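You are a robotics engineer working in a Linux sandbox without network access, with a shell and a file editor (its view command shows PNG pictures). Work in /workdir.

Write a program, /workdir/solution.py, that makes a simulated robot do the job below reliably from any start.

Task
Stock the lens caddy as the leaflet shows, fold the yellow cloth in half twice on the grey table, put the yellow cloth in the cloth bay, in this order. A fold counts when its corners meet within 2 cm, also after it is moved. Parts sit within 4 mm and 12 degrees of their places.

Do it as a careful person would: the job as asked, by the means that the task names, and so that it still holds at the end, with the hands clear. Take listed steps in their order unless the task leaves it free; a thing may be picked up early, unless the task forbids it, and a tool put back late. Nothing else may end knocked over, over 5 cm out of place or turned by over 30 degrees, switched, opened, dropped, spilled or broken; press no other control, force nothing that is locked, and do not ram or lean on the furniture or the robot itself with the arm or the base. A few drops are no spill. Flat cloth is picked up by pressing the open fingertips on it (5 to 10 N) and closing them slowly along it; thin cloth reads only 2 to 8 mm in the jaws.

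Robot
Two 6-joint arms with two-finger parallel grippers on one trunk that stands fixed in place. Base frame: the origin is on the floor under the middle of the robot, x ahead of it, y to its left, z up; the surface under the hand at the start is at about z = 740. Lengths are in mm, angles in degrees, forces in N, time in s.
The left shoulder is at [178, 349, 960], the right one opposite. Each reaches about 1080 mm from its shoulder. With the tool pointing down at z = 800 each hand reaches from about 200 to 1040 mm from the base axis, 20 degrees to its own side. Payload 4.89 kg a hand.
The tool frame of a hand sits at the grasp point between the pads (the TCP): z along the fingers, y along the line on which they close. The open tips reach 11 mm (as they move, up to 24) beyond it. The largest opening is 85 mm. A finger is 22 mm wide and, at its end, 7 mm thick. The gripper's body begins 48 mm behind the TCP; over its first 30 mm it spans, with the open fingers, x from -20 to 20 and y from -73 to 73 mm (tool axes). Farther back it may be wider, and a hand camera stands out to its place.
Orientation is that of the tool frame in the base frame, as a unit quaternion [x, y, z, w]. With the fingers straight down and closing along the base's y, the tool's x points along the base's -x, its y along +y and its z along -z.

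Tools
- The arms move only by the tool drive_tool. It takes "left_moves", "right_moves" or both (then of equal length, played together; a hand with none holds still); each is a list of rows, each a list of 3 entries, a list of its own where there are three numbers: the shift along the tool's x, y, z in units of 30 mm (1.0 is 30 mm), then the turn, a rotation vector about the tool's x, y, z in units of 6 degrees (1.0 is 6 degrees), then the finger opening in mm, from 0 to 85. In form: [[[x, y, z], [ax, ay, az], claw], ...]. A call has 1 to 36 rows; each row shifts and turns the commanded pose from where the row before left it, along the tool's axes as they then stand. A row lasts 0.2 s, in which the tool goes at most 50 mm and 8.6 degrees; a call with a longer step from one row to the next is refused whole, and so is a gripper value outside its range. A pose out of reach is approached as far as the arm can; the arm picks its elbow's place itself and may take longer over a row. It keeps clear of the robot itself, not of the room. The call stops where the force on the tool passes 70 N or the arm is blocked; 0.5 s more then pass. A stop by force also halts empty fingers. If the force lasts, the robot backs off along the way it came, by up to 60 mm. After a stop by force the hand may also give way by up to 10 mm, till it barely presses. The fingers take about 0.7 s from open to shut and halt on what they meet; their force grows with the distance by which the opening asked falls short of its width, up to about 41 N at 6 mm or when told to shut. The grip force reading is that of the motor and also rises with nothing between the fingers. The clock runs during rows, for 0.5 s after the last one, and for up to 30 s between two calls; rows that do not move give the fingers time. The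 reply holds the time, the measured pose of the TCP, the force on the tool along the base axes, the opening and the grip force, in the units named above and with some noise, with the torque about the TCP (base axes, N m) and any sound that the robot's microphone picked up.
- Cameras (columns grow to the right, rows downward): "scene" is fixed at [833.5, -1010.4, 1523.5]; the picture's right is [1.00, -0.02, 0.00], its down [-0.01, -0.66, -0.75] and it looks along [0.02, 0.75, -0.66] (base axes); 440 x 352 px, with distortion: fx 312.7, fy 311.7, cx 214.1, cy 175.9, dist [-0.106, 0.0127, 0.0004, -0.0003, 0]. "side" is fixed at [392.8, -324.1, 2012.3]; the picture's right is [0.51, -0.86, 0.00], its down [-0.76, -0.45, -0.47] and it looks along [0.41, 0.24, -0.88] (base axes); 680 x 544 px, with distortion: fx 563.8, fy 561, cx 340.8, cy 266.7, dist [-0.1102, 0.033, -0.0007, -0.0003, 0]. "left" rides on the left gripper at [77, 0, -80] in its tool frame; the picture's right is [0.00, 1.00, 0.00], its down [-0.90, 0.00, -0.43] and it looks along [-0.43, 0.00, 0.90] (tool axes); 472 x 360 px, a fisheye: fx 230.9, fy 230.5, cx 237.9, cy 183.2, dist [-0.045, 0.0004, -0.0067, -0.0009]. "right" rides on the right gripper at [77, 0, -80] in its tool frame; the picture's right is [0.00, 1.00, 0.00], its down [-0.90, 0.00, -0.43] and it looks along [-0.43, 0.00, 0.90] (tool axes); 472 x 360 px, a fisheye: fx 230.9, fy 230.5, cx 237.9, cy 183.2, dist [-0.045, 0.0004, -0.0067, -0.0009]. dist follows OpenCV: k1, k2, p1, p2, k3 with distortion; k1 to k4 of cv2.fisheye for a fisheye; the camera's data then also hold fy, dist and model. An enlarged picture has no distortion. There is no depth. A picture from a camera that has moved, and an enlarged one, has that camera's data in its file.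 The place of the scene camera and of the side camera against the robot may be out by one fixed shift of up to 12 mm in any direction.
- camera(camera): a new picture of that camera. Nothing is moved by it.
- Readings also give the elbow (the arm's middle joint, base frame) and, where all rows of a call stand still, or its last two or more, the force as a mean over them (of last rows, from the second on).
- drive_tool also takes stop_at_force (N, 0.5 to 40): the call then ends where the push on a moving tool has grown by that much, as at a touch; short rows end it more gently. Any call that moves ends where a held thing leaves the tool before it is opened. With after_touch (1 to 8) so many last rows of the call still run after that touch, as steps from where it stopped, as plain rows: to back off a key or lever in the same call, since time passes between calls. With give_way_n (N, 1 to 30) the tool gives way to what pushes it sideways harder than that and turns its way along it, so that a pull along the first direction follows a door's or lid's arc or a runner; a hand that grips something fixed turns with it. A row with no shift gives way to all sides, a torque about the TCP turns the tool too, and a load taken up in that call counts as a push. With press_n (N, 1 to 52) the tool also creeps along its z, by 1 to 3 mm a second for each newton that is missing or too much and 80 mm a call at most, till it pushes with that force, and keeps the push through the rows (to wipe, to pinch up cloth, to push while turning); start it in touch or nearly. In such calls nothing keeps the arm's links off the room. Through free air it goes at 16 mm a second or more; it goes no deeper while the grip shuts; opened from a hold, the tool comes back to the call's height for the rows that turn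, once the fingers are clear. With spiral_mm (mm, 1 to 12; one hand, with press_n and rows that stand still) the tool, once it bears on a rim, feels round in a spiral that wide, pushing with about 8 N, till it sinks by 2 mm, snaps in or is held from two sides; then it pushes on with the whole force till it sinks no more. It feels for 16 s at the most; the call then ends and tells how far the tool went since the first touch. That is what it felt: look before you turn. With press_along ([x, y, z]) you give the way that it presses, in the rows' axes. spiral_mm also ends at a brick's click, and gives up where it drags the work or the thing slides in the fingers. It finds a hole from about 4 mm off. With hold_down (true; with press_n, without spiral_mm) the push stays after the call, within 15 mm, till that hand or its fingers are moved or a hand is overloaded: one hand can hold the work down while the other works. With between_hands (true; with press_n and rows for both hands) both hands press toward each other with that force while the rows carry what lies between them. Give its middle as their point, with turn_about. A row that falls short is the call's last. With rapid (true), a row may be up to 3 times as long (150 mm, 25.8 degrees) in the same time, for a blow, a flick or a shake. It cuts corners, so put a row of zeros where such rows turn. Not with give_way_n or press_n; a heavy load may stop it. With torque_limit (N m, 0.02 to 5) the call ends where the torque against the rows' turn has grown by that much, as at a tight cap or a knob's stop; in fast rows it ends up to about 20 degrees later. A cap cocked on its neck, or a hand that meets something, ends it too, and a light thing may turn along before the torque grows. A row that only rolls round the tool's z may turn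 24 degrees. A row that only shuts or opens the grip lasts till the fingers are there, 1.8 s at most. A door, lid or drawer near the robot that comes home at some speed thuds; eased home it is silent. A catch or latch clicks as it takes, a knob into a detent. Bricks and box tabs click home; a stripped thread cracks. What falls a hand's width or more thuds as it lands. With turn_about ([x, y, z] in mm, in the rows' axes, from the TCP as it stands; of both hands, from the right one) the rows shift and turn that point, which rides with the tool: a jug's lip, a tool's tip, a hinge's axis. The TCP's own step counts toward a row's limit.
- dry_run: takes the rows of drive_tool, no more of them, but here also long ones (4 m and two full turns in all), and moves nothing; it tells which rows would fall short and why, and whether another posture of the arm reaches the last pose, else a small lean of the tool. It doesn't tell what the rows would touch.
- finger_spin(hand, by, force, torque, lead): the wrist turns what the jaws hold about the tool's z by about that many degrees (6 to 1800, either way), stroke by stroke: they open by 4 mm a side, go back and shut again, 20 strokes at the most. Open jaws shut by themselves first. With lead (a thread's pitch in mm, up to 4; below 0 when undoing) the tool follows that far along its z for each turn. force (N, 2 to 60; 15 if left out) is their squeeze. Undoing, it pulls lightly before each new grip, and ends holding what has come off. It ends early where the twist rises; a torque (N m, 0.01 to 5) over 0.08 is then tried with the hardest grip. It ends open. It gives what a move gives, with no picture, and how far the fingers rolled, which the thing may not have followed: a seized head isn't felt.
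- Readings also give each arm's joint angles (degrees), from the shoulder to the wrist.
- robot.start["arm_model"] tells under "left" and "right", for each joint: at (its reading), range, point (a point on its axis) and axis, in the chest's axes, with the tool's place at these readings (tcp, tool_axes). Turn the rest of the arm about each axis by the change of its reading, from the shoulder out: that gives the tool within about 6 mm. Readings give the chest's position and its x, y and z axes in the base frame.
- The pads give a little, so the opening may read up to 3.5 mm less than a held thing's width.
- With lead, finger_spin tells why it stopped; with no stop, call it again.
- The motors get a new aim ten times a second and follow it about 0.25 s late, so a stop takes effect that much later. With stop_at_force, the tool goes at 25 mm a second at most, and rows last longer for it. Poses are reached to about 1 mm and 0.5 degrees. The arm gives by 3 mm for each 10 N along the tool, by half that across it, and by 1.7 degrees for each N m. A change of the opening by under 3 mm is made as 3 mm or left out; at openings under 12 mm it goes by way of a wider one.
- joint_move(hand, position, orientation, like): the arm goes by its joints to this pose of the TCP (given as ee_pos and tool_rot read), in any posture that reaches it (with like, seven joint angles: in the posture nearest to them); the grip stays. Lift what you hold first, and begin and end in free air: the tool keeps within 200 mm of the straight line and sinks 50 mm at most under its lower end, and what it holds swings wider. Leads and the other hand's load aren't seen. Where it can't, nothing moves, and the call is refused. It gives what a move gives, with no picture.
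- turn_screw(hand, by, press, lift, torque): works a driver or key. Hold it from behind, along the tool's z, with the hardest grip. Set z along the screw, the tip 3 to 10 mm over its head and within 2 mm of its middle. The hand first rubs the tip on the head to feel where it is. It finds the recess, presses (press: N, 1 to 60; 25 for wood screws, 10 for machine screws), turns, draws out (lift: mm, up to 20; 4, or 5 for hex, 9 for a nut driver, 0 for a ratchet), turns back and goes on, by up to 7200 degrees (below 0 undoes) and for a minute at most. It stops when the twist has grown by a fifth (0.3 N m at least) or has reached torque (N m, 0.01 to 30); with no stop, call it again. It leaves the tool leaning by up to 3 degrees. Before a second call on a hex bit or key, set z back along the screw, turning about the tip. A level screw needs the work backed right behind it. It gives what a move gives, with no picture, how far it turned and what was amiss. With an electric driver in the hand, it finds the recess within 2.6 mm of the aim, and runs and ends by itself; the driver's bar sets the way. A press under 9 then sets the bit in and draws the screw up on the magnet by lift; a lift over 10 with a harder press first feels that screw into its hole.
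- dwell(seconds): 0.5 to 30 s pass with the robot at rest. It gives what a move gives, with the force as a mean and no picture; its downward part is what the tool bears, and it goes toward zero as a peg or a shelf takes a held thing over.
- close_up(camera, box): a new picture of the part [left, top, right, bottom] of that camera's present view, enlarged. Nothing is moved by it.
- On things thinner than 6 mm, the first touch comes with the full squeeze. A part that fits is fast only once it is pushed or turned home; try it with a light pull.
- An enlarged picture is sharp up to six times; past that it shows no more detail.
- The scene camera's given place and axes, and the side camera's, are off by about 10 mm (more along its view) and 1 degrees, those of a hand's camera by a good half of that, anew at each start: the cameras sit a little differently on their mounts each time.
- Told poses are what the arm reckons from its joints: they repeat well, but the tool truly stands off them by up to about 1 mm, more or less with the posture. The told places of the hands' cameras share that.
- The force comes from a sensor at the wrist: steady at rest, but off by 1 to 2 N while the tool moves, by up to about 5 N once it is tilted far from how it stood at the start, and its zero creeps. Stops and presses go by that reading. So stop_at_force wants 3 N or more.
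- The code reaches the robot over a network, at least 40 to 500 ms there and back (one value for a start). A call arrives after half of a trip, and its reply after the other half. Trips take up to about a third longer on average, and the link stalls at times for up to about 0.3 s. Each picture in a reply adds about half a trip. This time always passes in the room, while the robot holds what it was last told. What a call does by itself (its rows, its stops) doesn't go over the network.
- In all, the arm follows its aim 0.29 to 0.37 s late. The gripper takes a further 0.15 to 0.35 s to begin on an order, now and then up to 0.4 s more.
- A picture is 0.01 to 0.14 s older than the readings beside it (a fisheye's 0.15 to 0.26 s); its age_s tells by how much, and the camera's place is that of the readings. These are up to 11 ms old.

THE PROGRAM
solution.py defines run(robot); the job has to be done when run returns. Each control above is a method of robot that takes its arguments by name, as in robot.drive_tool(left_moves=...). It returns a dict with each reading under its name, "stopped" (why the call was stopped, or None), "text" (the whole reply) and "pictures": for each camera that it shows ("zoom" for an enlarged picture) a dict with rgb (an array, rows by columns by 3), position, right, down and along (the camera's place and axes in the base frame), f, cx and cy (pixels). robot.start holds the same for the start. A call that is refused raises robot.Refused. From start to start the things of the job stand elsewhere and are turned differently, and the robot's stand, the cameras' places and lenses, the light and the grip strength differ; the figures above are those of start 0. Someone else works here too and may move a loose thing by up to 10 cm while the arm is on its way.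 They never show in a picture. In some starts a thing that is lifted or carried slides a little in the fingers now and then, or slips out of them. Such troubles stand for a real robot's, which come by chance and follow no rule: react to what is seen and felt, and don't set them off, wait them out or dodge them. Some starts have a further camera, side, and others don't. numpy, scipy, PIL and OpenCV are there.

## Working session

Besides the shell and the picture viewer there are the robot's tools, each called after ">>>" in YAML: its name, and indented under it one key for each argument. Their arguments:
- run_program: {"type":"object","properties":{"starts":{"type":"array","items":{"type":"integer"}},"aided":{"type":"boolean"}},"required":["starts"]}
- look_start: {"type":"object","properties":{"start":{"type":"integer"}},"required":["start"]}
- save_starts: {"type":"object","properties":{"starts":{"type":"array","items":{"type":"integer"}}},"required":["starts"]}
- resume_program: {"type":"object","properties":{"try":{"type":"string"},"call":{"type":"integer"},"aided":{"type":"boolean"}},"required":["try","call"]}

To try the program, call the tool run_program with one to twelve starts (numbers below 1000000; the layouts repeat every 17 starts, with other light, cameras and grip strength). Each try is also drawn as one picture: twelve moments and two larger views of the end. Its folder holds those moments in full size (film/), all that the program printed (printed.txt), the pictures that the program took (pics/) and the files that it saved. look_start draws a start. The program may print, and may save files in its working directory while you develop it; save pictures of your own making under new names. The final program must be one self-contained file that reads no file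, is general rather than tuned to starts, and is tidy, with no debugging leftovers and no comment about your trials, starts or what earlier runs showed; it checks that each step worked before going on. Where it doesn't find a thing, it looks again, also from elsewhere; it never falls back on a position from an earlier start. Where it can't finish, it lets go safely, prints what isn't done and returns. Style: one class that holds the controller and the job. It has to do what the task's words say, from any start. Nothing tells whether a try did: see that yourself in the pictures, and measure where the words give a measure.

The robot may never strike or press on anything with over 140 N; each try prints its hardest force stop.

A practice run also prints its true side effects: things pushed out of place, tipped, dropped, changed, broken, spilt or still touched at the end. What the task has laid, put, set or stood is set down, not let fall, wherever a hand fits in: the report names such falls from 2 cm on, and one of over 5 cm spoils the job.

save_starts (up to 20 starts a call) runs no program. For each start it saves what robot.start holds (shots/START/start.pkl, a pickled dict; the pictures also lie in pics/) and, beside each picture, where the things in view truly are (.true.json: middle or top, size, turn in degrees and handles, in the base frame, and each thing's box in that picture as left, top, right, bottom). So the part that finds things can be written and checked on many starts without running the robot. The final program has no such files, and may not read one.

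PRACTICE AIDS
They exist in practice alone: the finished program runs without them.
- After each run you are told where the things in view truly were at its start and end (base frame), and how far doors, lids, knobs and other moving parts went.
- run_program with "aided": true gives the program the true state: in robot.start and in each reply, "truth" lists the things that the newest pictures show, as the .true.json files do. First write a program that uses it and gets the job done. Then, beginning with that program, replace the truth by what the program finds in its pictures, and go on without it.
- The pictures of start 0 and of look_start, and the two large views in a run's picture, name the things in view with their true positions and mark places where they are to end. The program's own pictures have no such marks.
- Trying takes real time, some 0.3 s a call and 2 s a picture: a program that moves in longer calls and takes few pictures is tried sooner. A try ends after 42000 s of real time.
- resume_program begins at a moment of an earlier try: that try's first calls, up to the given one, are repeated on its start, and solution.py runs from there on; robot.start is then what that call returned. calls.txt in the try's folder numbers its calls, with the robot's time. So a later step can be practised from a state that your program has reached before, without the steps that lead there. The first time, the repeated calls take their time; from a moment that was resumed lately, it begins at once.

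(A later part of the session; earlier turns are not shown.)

>>> run_program:
  starts: [60,61,62,63,64,65,66,67,68,69,70,71]
  aided: true

```text
start 60: the program ran to its end; ended at 999 s after 552 calls; force stops 0; side effects: none; picture: runs/046_start60/film.png
truly, at the start (base frame, mm): lens caddy middle [741.0, 44.0, 754.0], turned -82.0 degrees; spare lens middle [555.0, -159.0, 761.0], turned -163.0 degrees; air blower middle [729.0, 277.0, 789.0], turned -51.0 degrees; wipes tin middle [707.0, 208.0, 768.0], turned 20.0 degrees; lens fluid bottle middle [884.0, 200.0, 780.0], turned -97.0 degrees; swab tube middle [534.0, 224.0, 778.0], turned 165.0 degrees; lens brush middle [479.0, 200.0, 778.0], turned -29.0 degrees; inspection torch middle [832.0, 239.0, 777.0], turned 28.0 degrees; yellow cloth middle [624.0, -297.0, 754.0], its own corners [[562.0, -198.0, 743.0], [619.0, -264.0, 741.0], [724.0, -345.0, 741.0], [615.0, -261.0, 762.0]], 25% lying open; grey table top [699.0, -205.0, 740.0], turned -90.0 degrees; cloth bay top [809.0, 54.0, 744.0], turned -82.0 degrees
truly, at the end (base frame, mm): lens caddy middle [741.0, 44.0, 754.0], turned -82.0 degrees; spare lens middle [680.0, 91.0, 765.0], turned 179.0 degrees; air blower middle [688.0, 28.0, 793.0], turned -92.0 degrees; wipes tin middle [695.0, -26.0, 772.0], turned -28.0 degrees; lens fluid bottle middle [609.0, 90.0, 784.0], turned -40.0 degrees; swab tube middle [615.0, 42.0, 782.0], turned 129.0 degrees; lens brush middle [621.0, 2.0, 782.0], turned -114.0 degrees; inspection torch middle [627.0, -40.0, 781.0], turned -28.0 degrees; yellow cloth middle [808.0, 47.0, 748.0], its own corners [[741.0, 102.0, 747.0], [743.0, 98.0, 745.0], [744.0, 97.0, 745.0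], [744.0, 99.0, 762.0]], 26% lying open; grey table top [699.0, -205.0, 740.0], turned -90.0 degrees; cloth bay top [809.0, 54.0, 744.0], turned -82.0 degrees

start 61: the program ran to its end; ended at 1257 s after 575 calls; force stops 0; side effects: none; picture: runs/046_start61/film.png
truly, at the start (base frame, mm): lens caddy middle [810.0, 168.0, 754.0], turned -91.0 degrees; spare lens middle [570.0, -39.0, 761.0], turned -64.0 degrees; air blower middle [569.0, 117.0, 789.0], turned 112.0 degrees; wipes tin middle [643.0, 316.0, 768.0], turned -83.0 degrees; lens fluid bottle middle [573.0, 295.0, 780.0], turned -93.0 degrees; swab tube middle [794.0, 305.0, 778.0], turned -14.0 degrees; lens brush middle [850.0, 316.0, 778.0], turned -38.0 degrees; inspection torch middle [705.0, 337.0, 777.0], turned 134.0 degrees; yellow cloth middle [666.0, -228.0, 755.0], its own corners [[668.0, -102.0, 741.0], [694.0, -197.0, 741.0], [715.0, -318.0, 741.0], [608.0, -253.0, 767.0]], 23% lying open; grey table top [749.0, -155.0, 740.0], turned -90.0 degrees; cloth bay top [879.0, 166.0, 744.0], turned -91.0 degrees
truly, at the end (base frame, mm): lens caddy middle [810.0, 184.0, 754.0], turned -96.0 degrees; spare lens middle [761.0, 244.0, 765.0], turned -103.0 degrees; air blower middle [755.0, 180.0, 793.0], turned 75.0 degrees; wipes tin middle [749.0, 126.0, 772.0], turned -155.0 degrees; lens fluid bottle middle [693.0, 260.0, 784.0], turned -13.0 degrees; swab tube middle [687.0, 212.0, 782.0], turned -78.0 degrees; lens brush middle [683.0, 171.0, 782.0], turned 24.0 degrees; inspection torch middle [679.0, 130.0, 781.0], turned 61.0 degrees; yellow cloth middle [588.0, -82.0, 738.0], its own corners [[493.0, 50.0, 707.0], [717.0, 34.0, 741.0],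 [702.0, -203.0, 741.0], [492.0, -203.0, 700.0]], 83% lying open; grey table top [749.0, -155.0, 740.0], turned -90.0 degrees; cloth bay top [878.0, 177.0, 744.0], turned -96.0 degrees

start 62: the program ran to its end; ended at 1291 s after 671 calls; force stops 0; side effects: none; picture: runs/046_start62/film.png
truly, at the start (base frame, mm): lens caddy middle [810.0, 74.0, 754.0], turned 164.0 degrees; spare lens middle [598.0, -78.0, 761.0], turned -15.0 degrees; air blower middle [614.0, 99.0, 789.0], turned -22.0 degrees; wipes tin middle [591.0, 219.0, 768.0], turned 26.0 degrees; lens fluid bottle middle [780.0, 347.0, 780.0], turned -44.0 degrees; swab tube middle [570.0, 320.0, 778.0], turned 78.0 degrees; lens brush middle [842.0, 306.0, 778.0], turned -110.0 degrees; inspection torch middle [709.0, 349.0, 777.0], turned 149.0 degrees; yellow cloth middle [720.0, -227.0, 756.0], its own corners [[699.0, -112.0, 742.0], [712.0, -198.0, 741.0], [811.0, -301.0, 741.0], [659.0, -239.0, 741.0]], 26% lying open; grey table top [749.0, -155.0, 740.0], turned -90.0 degrees; cloth bay top [791.0, 7.0, 744.0], turned 164.0 degrees
truly, at the end (base frame, mm): lens caddy middle [809.0, 74.0, 754.0], turned 164.0 degrees; spare lens middle [876.0, 112.0, 765.0], turned 36.0 degrees; air blower middle [815.0, 129.0, 793.0], turned -16.0 degrees; wipes tin middle [762.0, 144.0, 772.0], turned 22.0 degrees; lens fluid bottle middle [904.0, 176.0, 784.0], turned -47.0 degrees; swab tube middle [857.0, 189.0, 782.0], turned 70.0 degrees; lens brush middle [817.0, 201.0, 782.0], turned -148.0 degrees; inspection torch middle [777.0, 211.0, 781.0], turned 137.0 degrees; yellow cloth middle [592.0, -201.0, 745.0], its own corners [[533.0, -262.0, 751.0],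 [541.0, -265.0, 746.0], [535.0, -267.0, 743.0], [543.0, -265.0, 755.0]], 26% lying open; grey table top [749.0, -155.0, 740.0], turned -90.0 degrees; cloth bay top [791.0, 8.0, 744.0], turned 164.0 degrees

start 63: the program ran to its end; ended at 1223 s after 630 calls; force stops 0; side effects: none; picture: runs/046_start63/film.png
truly, at the start (base frame, mm): lens caddy middle [828.0, 35.0, 754.0], turned -146.0 degrees; spare lens middle [610.0, -14.0, 761.0], turned -55.0 degrees; air blower middle [614.0, 171.0, 789.0], turned 38.0 degrees; wipes tin middle [817.0, 261.0, 768.0], turned -158.0 degrees; lens fluid bottle middle [666.0, 324.0, 780.0], turned -62.0 degrees; swab tube middle [774.0, 315.0, 778.0], turned -155.0 degrees; lens brush middle [699.0, 277.0, 778.0], turned -174.0 degrees; inspection torch middle [839.0, 317.0, 777.0], turned 9.0 degrees; yellow cloth middle [770.0, -277.0, 756.0], its own corners [[749.0, -162.0, 742.0], [762.0, -248.0, 741.0], [861.0, -351.0, 741.0], [709.0, -289.0, 741.0]], 26% lying open; grey table top [799.0, -205.0, 740.0], turned -90.0 degrees; cloth bay top [867.0, -22.0, 744.0], turned -146.0 degrees
truly, at the end (base frame, mm): lens caddy middle [828.0, 35.0, 754.0], turned -146.0 degrees; spare lens middle [842.0, 110.0, 765.0], turned -25.0 degrees; air blower middle [790.0, 74.0, 793.0], turned 41.0 degrees; wipes tin middle [746.0, 44.0, 772.0], turned -85.0 degrees; lens fluid bottle middle [811.0, 173.0, 784.0], turned -17.0 degrees; swab tube middle [772.0, 146.0, 782.0], turned -108.0 degrees; lens brush middle [736.0, 122.0, 782.0], turned -156.0 degrees; inspection torch middle [702.0, 99.0, 781.0], turned 21.0 degrees; yellow cloth middle [794.0, -260.0, 746.0], its own corners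 [[822.0, -153.0, 741.0], [841.0, -154.0, 741.0], [706.0, -248.0, 754.0], [702.0, -265.0, 748.0]], 28% lying open; grey table top [799.0, -205.0, 740.0], turned -90.0 degrees; cloth bay top [867.0, -22.0, 744.0], turned -146.0 degrees

start 64: the program ran to its end; ended at 954 s after 532 calls; force stops 0; side effects: none; picture: runs/046_start64/film.png
truly, at the start (base frame, mm): lens caddy middle [849.0, 214.0, 754.0], turned -86.0 degrees; spare lens middle [620.0, 156.0, 761.0], turned -5.0 degrees; air blower middle [842.0, 9.0, 789.0], turned 160.0 degrees; wipes tin middle [877.0, 406.0, 768.0], turned -119.0 degrees; lens fluid bottle middle [691.0, -8.0, 780.0], turned -122.0 degrees; swab tube middle [812.0, 375.0, 778.0], turned 122.0 degrees; lens brush middle [603.0, 360.0, 778.0], turned 131.0 degrees; inspection torch middle [570.0, 284.0, 777.0], turned 117.0 degrees; yellow cloth middle [721.0, -200.0, 753.0], its own corners [[715.0, -86.0, 742.0], [739.0, -167.0, 741.0], [782.0, -283.0, 741.0], [691.0, -196.0, 769.0]], 23% lying open; grey table top [799.0, -105.0, 740.0], turned -90.0 degrees; cloth bay top [918.0, 220.0, 744.0], turned -86.0 degrees; leaflet middle [943.0, -475.0, 873.0], turned -90.0 degrees
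truly, at the end (base frame, mm): lens caddy middle [849.0, 214.0, 754.0], turned -86.0 degrees; spare lens middle [790.0, 265.0, 765.0], turned -54.0 degrees; air blower middle [795.0, 200.0, 793.0], turned 127.0 degrees; wipes tin middle [800.0, 146.0, 772.0], turned 172.0 degrees; lens fluid bottle middle [720.0, 268.0, 784.0], turned 180.0 degrees; swab tube middle [724.0, 221.0, 782.0], turned 70.0 degrees; lens brush middle [727.0, 178.0, 782.0], turned -156.0 degrees; inspection torch middle [730.0, 137.0, 781.0], turned 55.0 degrees; yellow cloth middle [922.0, 223.0, 748.0], its own corners [[988.0, 169.0, 746.0], [987.0, 170.0, 750.0], [987.0, 168.0, 745.0], [972.0, 165.0, 748.0]], 26% lying open; grey table top [799.0, -105.0, 740.0], turned -90.0 degrees; cloth bay top [918.0, 220.0, 744.0], turned -86.0 degrees

start 65: the program ran to its end; ended at 1154 s after 603 calls; force stops 0; side effects: none; picture: runs/046_start65/film.png
truly, at the start (base frame, mm): lens caddy middle [804.0, 162.0, 754.0], turned -87.0 degrees; spare lens middle [812.0, -44.0, 761.0], turned -108.0 degrees; air blower middle [720.0, 374.0, 789.0], turned 106.0 degrees; wipes tin middle [624.0, 15.0, 768.0], turned -72.0 degrees; lens fluid bottle middle [725.0, 303.0, 780.0], turned 89.0 degrees; swab tube middle [870.0, 364.0, 778.0], turned 82.0 degrees; lens brush middle [971.0, 359.0, 778.0], turned -106.0 degrees; inspection torch middle [601.0, 266.0, 777.0], turned -4.0 degrees; yellow cloth middle [731.0, -234.0, 753.0], its own corners [[719.0, -114.0, 742.0], [738.0, -202.0, 741.0], [779.0, -333.0, 741.0], [797.0, -212.0, 742.0]], 31% lying open; grey table top [799.0, -155.0, 740.0], turned -90.0 degrees; cloth bay top [873.0, 166.0, 744.0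], turned -87.0 degrees
truly, at the end (base frame, mm): lens caddy middle [805.0, 162.0, 754.0], turned -87.0 degrees; spare lens middle [748.0, 215.0, 765.0], turned -150.0 degrees; air blower middle [751.0, 150.0, 793.0], turned 17.0 degrees; wipes tin middle [754.0, 96.0, 772.0], turned -117.0 degrees; lens fluid bottle middle [678.0, 221.0, 784.0], turned 2.0 degrees; swab tube middle [680.0, 171.0, 782.0], turned 29.0 degrees; lens brush middle [683.0, 129.0, 782.0], turned 133.0 degrees; inspection torch middle [684.0, 89.0, 781.0], turned -69.0 degrees; yellow cloth middle [873.0, 156.0, 748.0], its own corners [[813.0, 222.0, 746.0], [814.0, 219.0, 750.0], [821.0, 221.0, 745.0], [830.0, 220.0, 746.0]], 26% lying open; grey table top [799.0, -155.0, 740.0], turned -90.0 degrees; cloth bay top [874.0, 166.0, 744.0], turned -87.0 degrees

start 66: the program ran to its end; ended at 1181 s after 583 calls; force stops 0; side effects: none; picture: runs/046_start66/film.png
truly, at the start (base frame, mm): lens caddy middle [850.0, 51.0, 754.0], turned -180.0 degrees; spare lens middle [681.0, -86.0, 761.0], turned -4.0 degrees; air blower middle [814.0, 274.0, 789.0], turned 100.0 degrees; wipes tin middle [603.0, -16.0, 768.0], turned -131.0 degrees; lens fluid bottle middle [943.0, 252.0, 780.0], turned 32.0 degrees; swab tube middle [688.0, 279.0, 778.0], turned -106.0 degrees; lens brush middle [590.0, 44.0, 778.0], turned -153.0 degrees; inspection torch middle [1009.0, 258.0, 777.0], turned 54.0 degrees; yellow cloth middle [770.0, -277.0, 756.0], its own corners [[749.0, -162.0, 742.0], [762.0, -248.0, 741.0], [861.0, -351.0, 741.0], [709.0, -289.0, 741.0]], 26% lying open; grey table top [799.0, -205.0, 740.0], turned -90.0 degrees; cloth bay top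 [850.0, -18.0, 744.0], turned -180.0 degrees; leaflet middle [943.0, -575.0, 873.0], turned -90.0 degrees
truly, at the end (base frame, mm): lens caddy middle [850.0, 58.0, 754.0], turned 179.0 degrees; spare lens middle [905.0, 111.0, 765.0], turned 12.0 degrees; air blower middle [840.0, 112.0, 793.0], turned 88.0 degrees; wipes tin middle [786.0, 113.0, 772.0], turned -117.0 degrees; lens fluid bottle middle [915.0, 181.0, 784.0], turned 55.0 degrees; swab tube middle [867.0, 183.0, 782.0], turned -94.0 degrees; lens brush middle [824.0, 181.0, 782.0], turned -148.0 degrees; inspection torch middle [782.0, 182.0, 781.0], turned 47.0 degrees; yellow cloth middle [702.0, -240.0, 743.0], its own corners [[572.0, -359.0, 742.0], [781.0, -350.0, 741.0], [823.0, -120.0, 746.0], [586.0, -107.0, 741.0]], 94% lying open; grey table top [799.0, -205.0, 740.0], turned -90.0 degrees; cloth bay top [849.0, -11.0, 744.0], turned 179.0 degrees

start 67: the program ran to its end; ended at 1308 s after 587 calls; force stops 0; side effects: none; picture: runs/046_start67/film.png
truly, at the start (base frame, mm): lens caddy middle [754.0, 225.0, 754.0], turned -79.0 degrees; spare lens middle [754.0, 0.0, 761.0], turned -90.0 degrees; air blower middle [630.0, 28.0, 789.0], turned 76.0 degrees; wipes tin middle [539.0, 305.0, 768.0], turned 178.0 degrees; lens fluid bottle middle [583.0, 388.0, 780.0], turned -85.0 degrees; swab tube middle [848.0, 399.0, 778.0], turned 71.0 degrees; lens brush middle [676.0, 447.0, 778.0], turned 105.0 degrees; inspection torch middle [772.0, 377.0, 777.0], turned 88.0 degrees; yellow cloth middle [655.0, -180.0, 756.0], its own corners [[628.0, -82.0, 741.0], [621.0, -166.0, 741.0], [731.0, -279.0, 741.0], [585.0, -177.0, 741.0]], 29% lying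 open; grey table top [749.0, -105.0, 740.0], turned -90.0 degrees; cloth bay top [822.0, 239.0, 744.0], turned -79.0 degrees; leaflet middle [893.0, -475.0, 873.0], turned -90.0 degrees
truly, at the end (base frame, mm): lens caddy middle [754.0, 225.0, 754.0], turned -79.0 degrees; spare lens middle [690.0, 268.0, 765.0], turned -130.0 degrees; air blower middle [702.0, 205.0, 793.0], turned 62.0 degrees; wipes tin middle [713.0, 152.0, 772.0], turned 158.0 degrees; lens fluid bottle middle [619.0, 263.0, 784.0], turned -179.0 degrees; swab tube middle [630.0, 214.0, 782.0], turned 15.0 degrees; lens brush middle [638.0, 174.0, 782.0], turned -1.0 degrees; inspection torch middle [646.0, 134.0, 781.0], turned 26.0 degrees; yellow cloth middle [606.0, -41.0, 741.0], its own corners [[736.0, -151.0, 741.0], [726.0, 83.0, 747.0], [491.0, 84.0, 723.0], [491.0, -171.0, 731.0]], 93% lying open; grey table top [749.0, -105.0, 740.0], turned -90.0 degrees; cloth bay top [822.0, 239.0, 744.0], turned -79.0 degrees

start 68: the program ran to its end; ended at 1290 s after 686 calls; force stops 0; side effects: none; picture: runs/046_start68/film.png
truly, at the start (base frame, mm): lens caddy middle [888.0, 132.0, 754.0], turned -106.0 degrees; spare lens middle [679.0, 311.0, 761.0], turned 109.0 degrees; air blower middle [642.0, 235.0, 789.0], turned 8.0 degrees; wipes tin middle [851.0, 449.0, 768.0], turned 130.0 degrees; lens fluid bottle middle [952.0, 482.0, 780.0], turned 16.0 degrees; swab tube middle [1010.0, 310.0, 778.0], turned 74.0 degrees; lens brush middle [784.0, 340.0, 778.0], turned 14.0 degrees; inspection torch middle [857.0, 318.0, 777.0], turned 77.0 degrees; yellow cloth middle [820.0, -127.0, 756.0], its own corners [[799.0, -12.0, 742.0], [812.0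, -98.0, 741.0], [911.0, -201.0, 741.0], [759.0, -139.0, 741.0]], 26% lying open; grey table top [849.0, -55.0, 740.0], turned -90.0 degrees; cloth bay top [955.0, 113.0, 744.0], turned -106.0 degrees
truly, at the end (base frame, mm): lens caddy middle [890.0, 142.0, 754.0], turned -105.0 degrees; spare lens middle [851.0, 209.0, 765.0], turned 160.0 degrees; air blower middle [835.0, 146.0, 793.0], turned 44.0 degrees; wipes tin middle [821.0, 95.0, 772.0], turned 47.0 degrees; lens fluid bottle middle [787.0, 235.0, 784.0], turned 105.0 degrees; swab tube middle [774.0, 188.0, 782.0], turned 105.0 degrees; lens brush middle [762.0, 148.0, 782.0], turned 70.0 degrees; inspection torch middle [752.0, 109.0, 781.0], turned -9.0 degrees; yellow cloth middle [706.0, -101.0, 740.0], its own corners [[834.0, -224.0, 747.0], [829.0, 20.0, 741.0], [601.0, 28.0, 722.0], [587.0, -226.0, 726.0]], 91% lying open; grey table top [849.0, -55.0, 740.0], turned -90.0 degrees; cloth bay top [956.0, 124.0, 744.0], turned -105.0 degrees

start 69: the program ran to its end; ended at 1273 s after 619 calls; force stops 0; side effects: none; picture: runs/046_start69/film.png
truly, at the start (base frame, mm): lens caddy middle [747.0, 116.0, 754.0], turned -105.0 degrees; spare lens middle [621.0, 337.0, 761.0], turned -152.0 degrees; air blower middle [508.0, 125.0, 789.0], turned -51.0 degrees; wipes tin middle [744.0, 332.0, 768.0], turned -39.0 degrees; lens fluid bottle middle [516.0, 258.0, 780.0], turned 106.0 degrees; swab tube middle [533.0, 204.0, 778.0], turned -127.0 degrees; lens brush middle [687.0, 279.0, 778.0], turned 57.0 degrees; inspection torch middle [868.0, 274.0, 777.0], turned -145.0 degrees; yellow cloth middle [609.0, -264.0, 754.0], its own corners [[617.0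, -139.0, 742.0], [644.0, -228.0, 741.0], [659.0, -372.0, 741.0], [596.0, -252.0, 778.0]], 21% lying open; grey table top [699.0, -155.0, 740.0], turned -90.0 degrees; cloth bay top [813.0, 98.0, 744.0], turned -105.0 degrees
truly, at the end (base frame, mm): lens caddy middle [747.0, 116.0, 754.0], turned -105.0 degrees; spare lens middle [708.0, 182.0, 765.0], turned -110.0 degrees; air blower middle [691.0, 119.0, 793.0], turned -66.0 degrees; wipes tin middle [677.0, 67.0, 772.0], turned -111.0 degrees; lens fluid bottle middle [642.0, 209.0, 784.0], turned -148.0 degrees; swab tube middle [631.0, 162.0, 782.0], turned 171.0 degrees; lens brush middle [620.0, 121.0, 782.0], turned 111.0 degrees; inspection torch middle [609.0, 82.0, 781.0], turned -104.0 degrees; yellow cloth middle [611.0, -200.0, 743.0], its own corners [[490.0, -278.0, 744.0], [719.0, -298.0, 741.0], [713.0, -151.0, 741.0], [480.0, -131.0, 741.0]], 74% lying open; grey table top [699.0, -155.0, 740.0], turned -90.0 degrees; cloth bay top [813.0, 98.0, 744.0], turned -105.0 degrees

start 70: the program ran to its end; ended at 1190 s after 644 calls; force stops 0; side effects: none; picture: runs/046_start70/film.png
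truly, at the start (base frame, mm): lens caddy middle [814.0, 152.0, 754.0], turned -91.0 degrees; spare lens middle [566.0, 1.0, 761.0], turned -147.0 degrees; air blower middle [735.0, -4.0, 789.0], turned 119.0 degrees; wipes tin middle [647.0, 381.0, 768.0], turned -11.0 degrees; lens fluid bottle middle [581.0, 194.0, 780.0], turned -120.0 degrees; swab tube middle [595.0, 300.0, 778.0], turned -64.0 degrees; lens brush middle [785.0, 368.0, 778.0], turned -169.0 degrees; inspection torch middle [861.0, 303.0, 777.0], turned -105.0 degrees; yellow cloth middle [665.0, -258.0, 756.0], its own corners [[654.0, -147.0, 743.0], [656.0, -233.0, 741.0], [717.0, -368.0, 743.0], [676.0, -225.0, 764.0]], 25% lying open; grey table top [749.0, -155.0, 740.0], turned -90.0 degrees; cloth bay top [883.0, 150.0, 744.0], turned -91.0 degrees
truly, at the end (base frame, mm): lens caddy middle [814.0, 152.0, 754.0], turned -91.0 degrees; spare lens middle [760.0, 209.0, 765.0], turned 174.0 degrees; air blower middle [758.0, 144.0, 793.0], turned 86.0 degrees; wipes tin middle [759.0, 90.0, 772.0], turned -86.0 degrees; lens fluid bottle middle [690.0, 220.0, 784.0], turned 164.0 degrees; swab tube middle [690.0, 170.0, 782.0], turned -126.0 degrees; lens brush middle [690.0, 127.0, 782.0], turned 86.0 degrees; inspection torch middle [688.0, 87.0, 781.0], turned -173.0 degrees; yellow cloth middle [655.0, -66.0, 742.0], its own corners [[535.0, 27.0, 741.0], [528.0, -173.0, 745.0], [775.0, -197.0, 742.0], [758.0, 10.0, 741.0]], 85% lying open; grey table top [749.0, -155.0, 740.0], turned -90.0 degrees; cloth bay top [883.0, 150.0, 744.0], turned -91.0 degrees

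start 71: the program ran to its end; ended at 1171 s after 601 calls; force stops 0; side effects: none; picture: runs/046_start71/film.png
truly, at the start (base frame, mm): lens caddy middle [835.0, 209.0, 754.0], turned 176.0 degrees; spare lens middle [625.0, 73.0, 761.0], turned -116.0 degrees; air blower middle [813.0, 422.0, 789.0], turned 110.0 degrees; wipes tin middle [602.0, 405.0, 768.0], turned 57.0 degrees; lens fluid bottle middle [791.0, 492.0, 780.0], turned 76.0 degrees; swab tube middle [879.0, 474.0, 778.0], turned 68.0 degrees; lens brush middle [743.0, 431.0, 778.0], turned 92.0 degrees; inspection torch middle [681.0, 417.0, 777.0], turned 58.0 degrees; yellow cloth middle [739.0, -146.0, 756.0], its own corners [[701.0, -50.0, 741.0], [745.0, -137.0, 741.0], [813.0, -233.0, 741.0], [791.0, -96.0, 741.0]], 30% lying open; grey table top [799.0, -55.0, 740.0], turned -90.0 degrees; cloth bay top [830.0, 140.0, 744.0], turned 176.0 degrees
truly, at the end (base frame, mm): lens caddy middle [835.0, 209.0, 754.0], turned 176.0 degrees; spare lens middle [892.0, 258.0, 765.0], turned -99.0 degrees; air blower middle [828.0, 263.0, 793.0], turned 128.0 degrees; wipes tin middle [774.0, 266.0, 772.0], turned 56.0 degrees; lens fluid bottle middle [907.0, 328.0, 784.0], turned 53.0 degrees; swab tube middle [858.0, 332.0, 782.0], turned 59.0 degrees; lens brush middle [815.0, 334.0, 782.0], turned 63.0 degrees; inspection torch middle [774.0, 336.0, 781.0], turned 49.0 degrees; yellow cloth middle [839.0, 144.0, 749.0], its own corners [[778.0, 201.0, 753.0], [768.0, 193.0, 748.0], [775.0, 201.0, 746.0], [779.0, 201.0, 757.0]], 26% lying open; grey table top [799.0, -55.0, 740.0], turned -90.0 degrees; cloth bay top [830.0, 140.0, 744.0], turned 176.0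 degrees
```

```bash
cd /workdir; for s in 60 61 62 63 64 65 66 67 68 69 70 71; do echo "== $s: $(grep -E 'STOCKED' runs/046_start$s/log.txt | awk '{print $1,$2}') | $(grep -E 'STEP|GIVE|DONE$|CRASH|UNFIN' runs/046_start$s/log.txt | awk '{ if ($4=="STEP") printf "%s(%.2f) ", substr($5,1,5), $7; else printf "%s ", $4}')"; done; grep -h -E 'doubtful' runs/046_start*/log.txt | awk '{$1=$2=$3="";print}' | sort | uniq -c; cat sh2.sh
```

```text
== 60: 1052 427.8 | shake(0.26) shake(0.31) shake(0.67) offer(0.87) fold(0.85) GIVE offer(1.03) fold(1.02) offer(0.52) fold(0.52) offer(0.27) stow(0.27) DONE CRASH 
== 61: 1214 507.4 | shake(0.23) shake(0.21) shake(0.36) shake(0.39) shake(0.43) shake(0.58) offer(0.97) fold(0.98) GIVE offer(1.03) offer(0.99) offer(0.94) shake(0.89) offer(0.99) offer(0.93) offer(0.89) UNFINISHED 
== 62: 1565 632.2 | shake(0.27) shake(0.39) shake(0.40) shake(0.46) shake(0.49) shake(0.43) shake(0.41) shake(0.46) offer(0.87) fold(0.91) offer(0.51) fold(0.51) UNFINISHED 
== 63: 1175 478.5 | shake(0.27) shake(0.47) shake(0.56) shake(0.56) offer(0.91) offer(0.91) offer(0.91) shake(0.91) offer(1.00) fold(1.00) offer(0.52) fold(0.51) offer(0.27) stow(0.27) GIVE shake(0.21) shake(0.30) UNFINISHED 
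== 64: 1269 512.8 | shake(0.23) shake(0.67) offer(0.91) fold(0.90) offer(0.52) fold(0.52) offer(0.27) stow(0.27) DONE 
== 65: 1768 694.3 | shake(0.32) shake(0.68) offer(0.97) fold(0.98) offer(0.52) fold(0.52) offer(0.27) stow(0.28) DONE 
== 66: 1234 507.7 | shake(0.27) shake(0.42) shake(0.41) shake(0.43) offer(0.81) shake(0.71) offer(0.80) fold(0.77) offer(0.52) fold(0.52) GIVE shake(0.53) shake(0.52) UNFINISHED 
== 67: 1413 581.3 | shake(0.31) shake(0.41) shake(0.50) shake(0.51) shake(0.66) offer(0.99) offer(0.98) offer(0.93) shake(0.88) offer(0.98) offer(0.95) offer(0.90) shake(0.86) offer(0.98) UNFINISHED 
== 68: 1526 596.3 | shake(0.27) shake(0.44) shake(0.73) shake(0.72) shake(0.91) shake(0.87) shake(0.87) offer(0.96) offer(0.94) offer(0.94) shake(0.94) offer(0.98) offer(0.93) offer(0.88) shake(0.82) offer(1.00) UNFINISHED 
== 69: 1259 512.4 | shake(0.20) shake(0.45) shake(0.71) offer(0.86) offer(0.85) offer(0.80) shake(0.74) shake(0.74) shake(0.73) shake(0.69) offer(0.73) shake(0.70) offer(0.74) offer(0.74) shake(0.70) UNFINISHED 
== 70: 1214 480.5 | shake(0.25) shake(0.38) offer(0.95) offer(0.92) offer(0.89) shake(0.83) offer(0.97) fold(0.96) offer(0.52) fold(0.52) offer(0.27) stow(0.27) shake(0.33) shake(0.42) shake(0.76) UNFINISHED 
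== 71: 1239 501.8 | shake(0.30) shake(0.54) shake(0.63) shake(0.45) shake(0.74) offer(1.00) fold(0.96) offer(0.52) fold(0.52) offer(0.27) stow(0.27) DONE 
      1    doubtful ['inspection torch']
      9    doubtful ['spare lens', 'inspection torch']
      1    doubtful ['spare lens', 'swab tube', 'lens brush']
      3    doubtful ['spare lens']
      2    doubtful []
#!/bin/bash
# sh2.sh RUN_startS [exclude] [width]
cut -c7- /workdir/runs/$1/log.txt | sed 's/, /,/g; s/\.0\([],]\)/\1/g; s/  */ /g; s/ sides .*//' | grep -vE "${2:-^$}|_scene$|_side$|_left$|_right$| free$|unshifted| hold | corners \(|lay plan|widths|stretched|calibration" | cut -c1-${3:-170}
```

```bash
cd /workdir && grep -A14 CRASH runs/046_start60/log.txt | tail -12; for s in 67; do awk '/STEP offer/{f=1} f' runs/046_start$s/log.txt > /tmp/l.txt; cut -c7- /tmp/l.txt | sed 's/, /,/g; s/\.0\([],]\)/\1/g; s/  */ /g; s/ sides .*//' | grep -E 'STEP|CL|slid|slide' | cut -c1-190 | head -40; done
```

```text
 4185  999.4 c552  CRASH Traceback (most recent call last):
  File "solution.py", line 2571, in run
    try: main(s)
         ~~~~^^^
  File "solution.py", line 2597, in main
    s.note('END', s.undone())
                  ~~~~~~~~^^
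  File "solution.py", line 2402, in undone
    missing += ["the cloth is not folded twice"] * (self.folds < 2)
               ~~~~~~~~~~~~~~~~~~~~~~~~~~~~~~~~~~^~~~~~~~~~~~~~~~~~
TypeError: can't multiply sequence by non-int of type 'numpy.bool'

 973.5 c427 STEP offer 6 0.99
 973.5 c427 slide right 0.46 [666.1,-36.7,754.1,-11.5,0,0] [604.3,-41.9,754.1,0,0,0]
 986.1 c433 CL pressed [[764,-184,741],[808,48,749],[573,113,741],[521,-134,741]] 750.00 0.96
 989.1 c434 CL slid [[733,-165,741],[731,66,749],[490,90,736],[488,-161,726]] 750.00 0.94
 989.1 c434 slid [1.2,0.1,-0.5,-0.2,-0,0.2] [1.7,-0.2,9.3]
1002.2 c443 CL STATE [[732,-165,741],[729,66,749],[490,89,733],[489,-162,723]] 749.00 0.94
1002.2 c443 STEP offer 7 0.98
1002.2 c443 slide right 0.38 [607.5,-41.1,754.1,0.3,0,0] [599.2,-45,754.1,0,0,0]
1014.8 c449 CL pressed [[732,-165,741],[730,66,749],[490,89,733],[489,-162,724]] 749.00 0.94
1016.6 c450 CL slid [[726,-166,741],[722,64,749],[492,87,724],[493,-166,716]] 750.00 0.90
1016.6 c450 slid [0.9,0.3,-0.5,0.3,0.1,0.1] [1.6,0.5,7.9]
1029.4 c459 CL STATE [[725,-167,741],[720,63,749],[491,86,723],[493,-166,715]] 750.00 0.90
1029.4 c459 STEP offer 8 0.93
1029.4 c459 slide right 0.37 [605.5,-44.2,754.1,1.1,0,0] [597.1,-44.6,754.1,0,0,0]
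1041.8 c465 CL pressed [[725,-167,741],[721,63,749],[491,86,723],[493,-166,715]] 750.00 0.90
1043.7 c466 CL slid [[715,-170,741],[715,61,749],[490,85,716],[499,-168,704]] 749.00 0.85
1043.7 c466 slid [0.9,-0,-0.5,-0.2,0.1,-0.1] [1.8,0.4,7.9]
1056.5 c475 CL STATE [[715,-170,741],[715,61,749],[491,85,715],[499,-168,703]] 749.00 0.84
1056.5 c475 STEP shake_out 9 0.88
1082.1 c484 CL taken [[727,-149,749],[717,43,747],[495,88,721],[490,-169,724]] 764.00 0.81
1090.0 c487 CL hang [[675,-149,1035],[666,53,1034],[650,86,836],[625,-165,836]] 1053.00 0.20
1101.9 c490 CL touch [[780,-156,741],[773,49,743],[530,81,741],[533,-175,741]] 758.00 0.86
1108.2 c492 CL opened [[767,-180,741],[770,67,746],[530,80,741],[529,-174,741]] 752.00 0.94
1129.8 c502 CL STATE [[769,-177,741],[772,66,746],[530,80,741],[529,-174,741]] 752.00 0.93
1129.8 c502 STEP offer 9 0.98
1129.8 c502 slide right 0.35 [648.2,-50.1,754.1,-0.1,0,0] [601.2,-42.7,754.1,-0,0,0]
1142.1 c508 CL pressed [[769,-177,741],[772,66,746],[530,80,741],[529,-174,741]] 752.00 0.93
1144.7 c509 CL slid [[732,-164,741],[727,72,746],[492,84,725],[491,-170,728]] 749.00 0.92
1144.7 c509 slid [1.2,-0.2,-0.7,0.3,-0.1,-0.2] [2,-0.7,8.4]
1157.6 c518 CL STATE [[731,-164,741],[726,73,746],[493,84,723],[491,-169,725]] 749.00 0.91
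1157.6 c518 STEP offer 9 0.95
1157.6 c518 slide right 0.37 [607.3,-44.5,754.1,0.9,0,0] [598.2,-42.5,754.1,0,0,0]
1169.8 c524 CL pressed [[731,-164,741],[726,73,746],[493,84,723],[491,-169,726]] 749.00 0.91
1171.6 c525 CL slid [[724,-162,741],[719,74,746],[488,85,718],[495,-168,716]] 749.00 0.89
1171.6 c525 slid [1.3,-0.2,-0.6,0.3,0.3,-0.1] [1.7,-1,9.8]
1184.5 c534 CL STATE [[722,-162,741],[717,74,746],[490,84,714],[495,-169,715]] 749.00 0.88
1184.5 c534 STEP offer 9 0.90
1184.5 c534 slide right 0.37 [604.6,-42.9,754.1,2,0,0] [596,-41.8,754.1,-0,0,0]
1196.6 c540 CL pressed [[722,-162,741],[717,74,746],[490,84,714],[495,-169,715]] 749.00 0.88
1198.4 c541 CL slid [[712,-163,741],[712,73,746],[495,87,708],[502,-166,703]] 749.00 0.85
```

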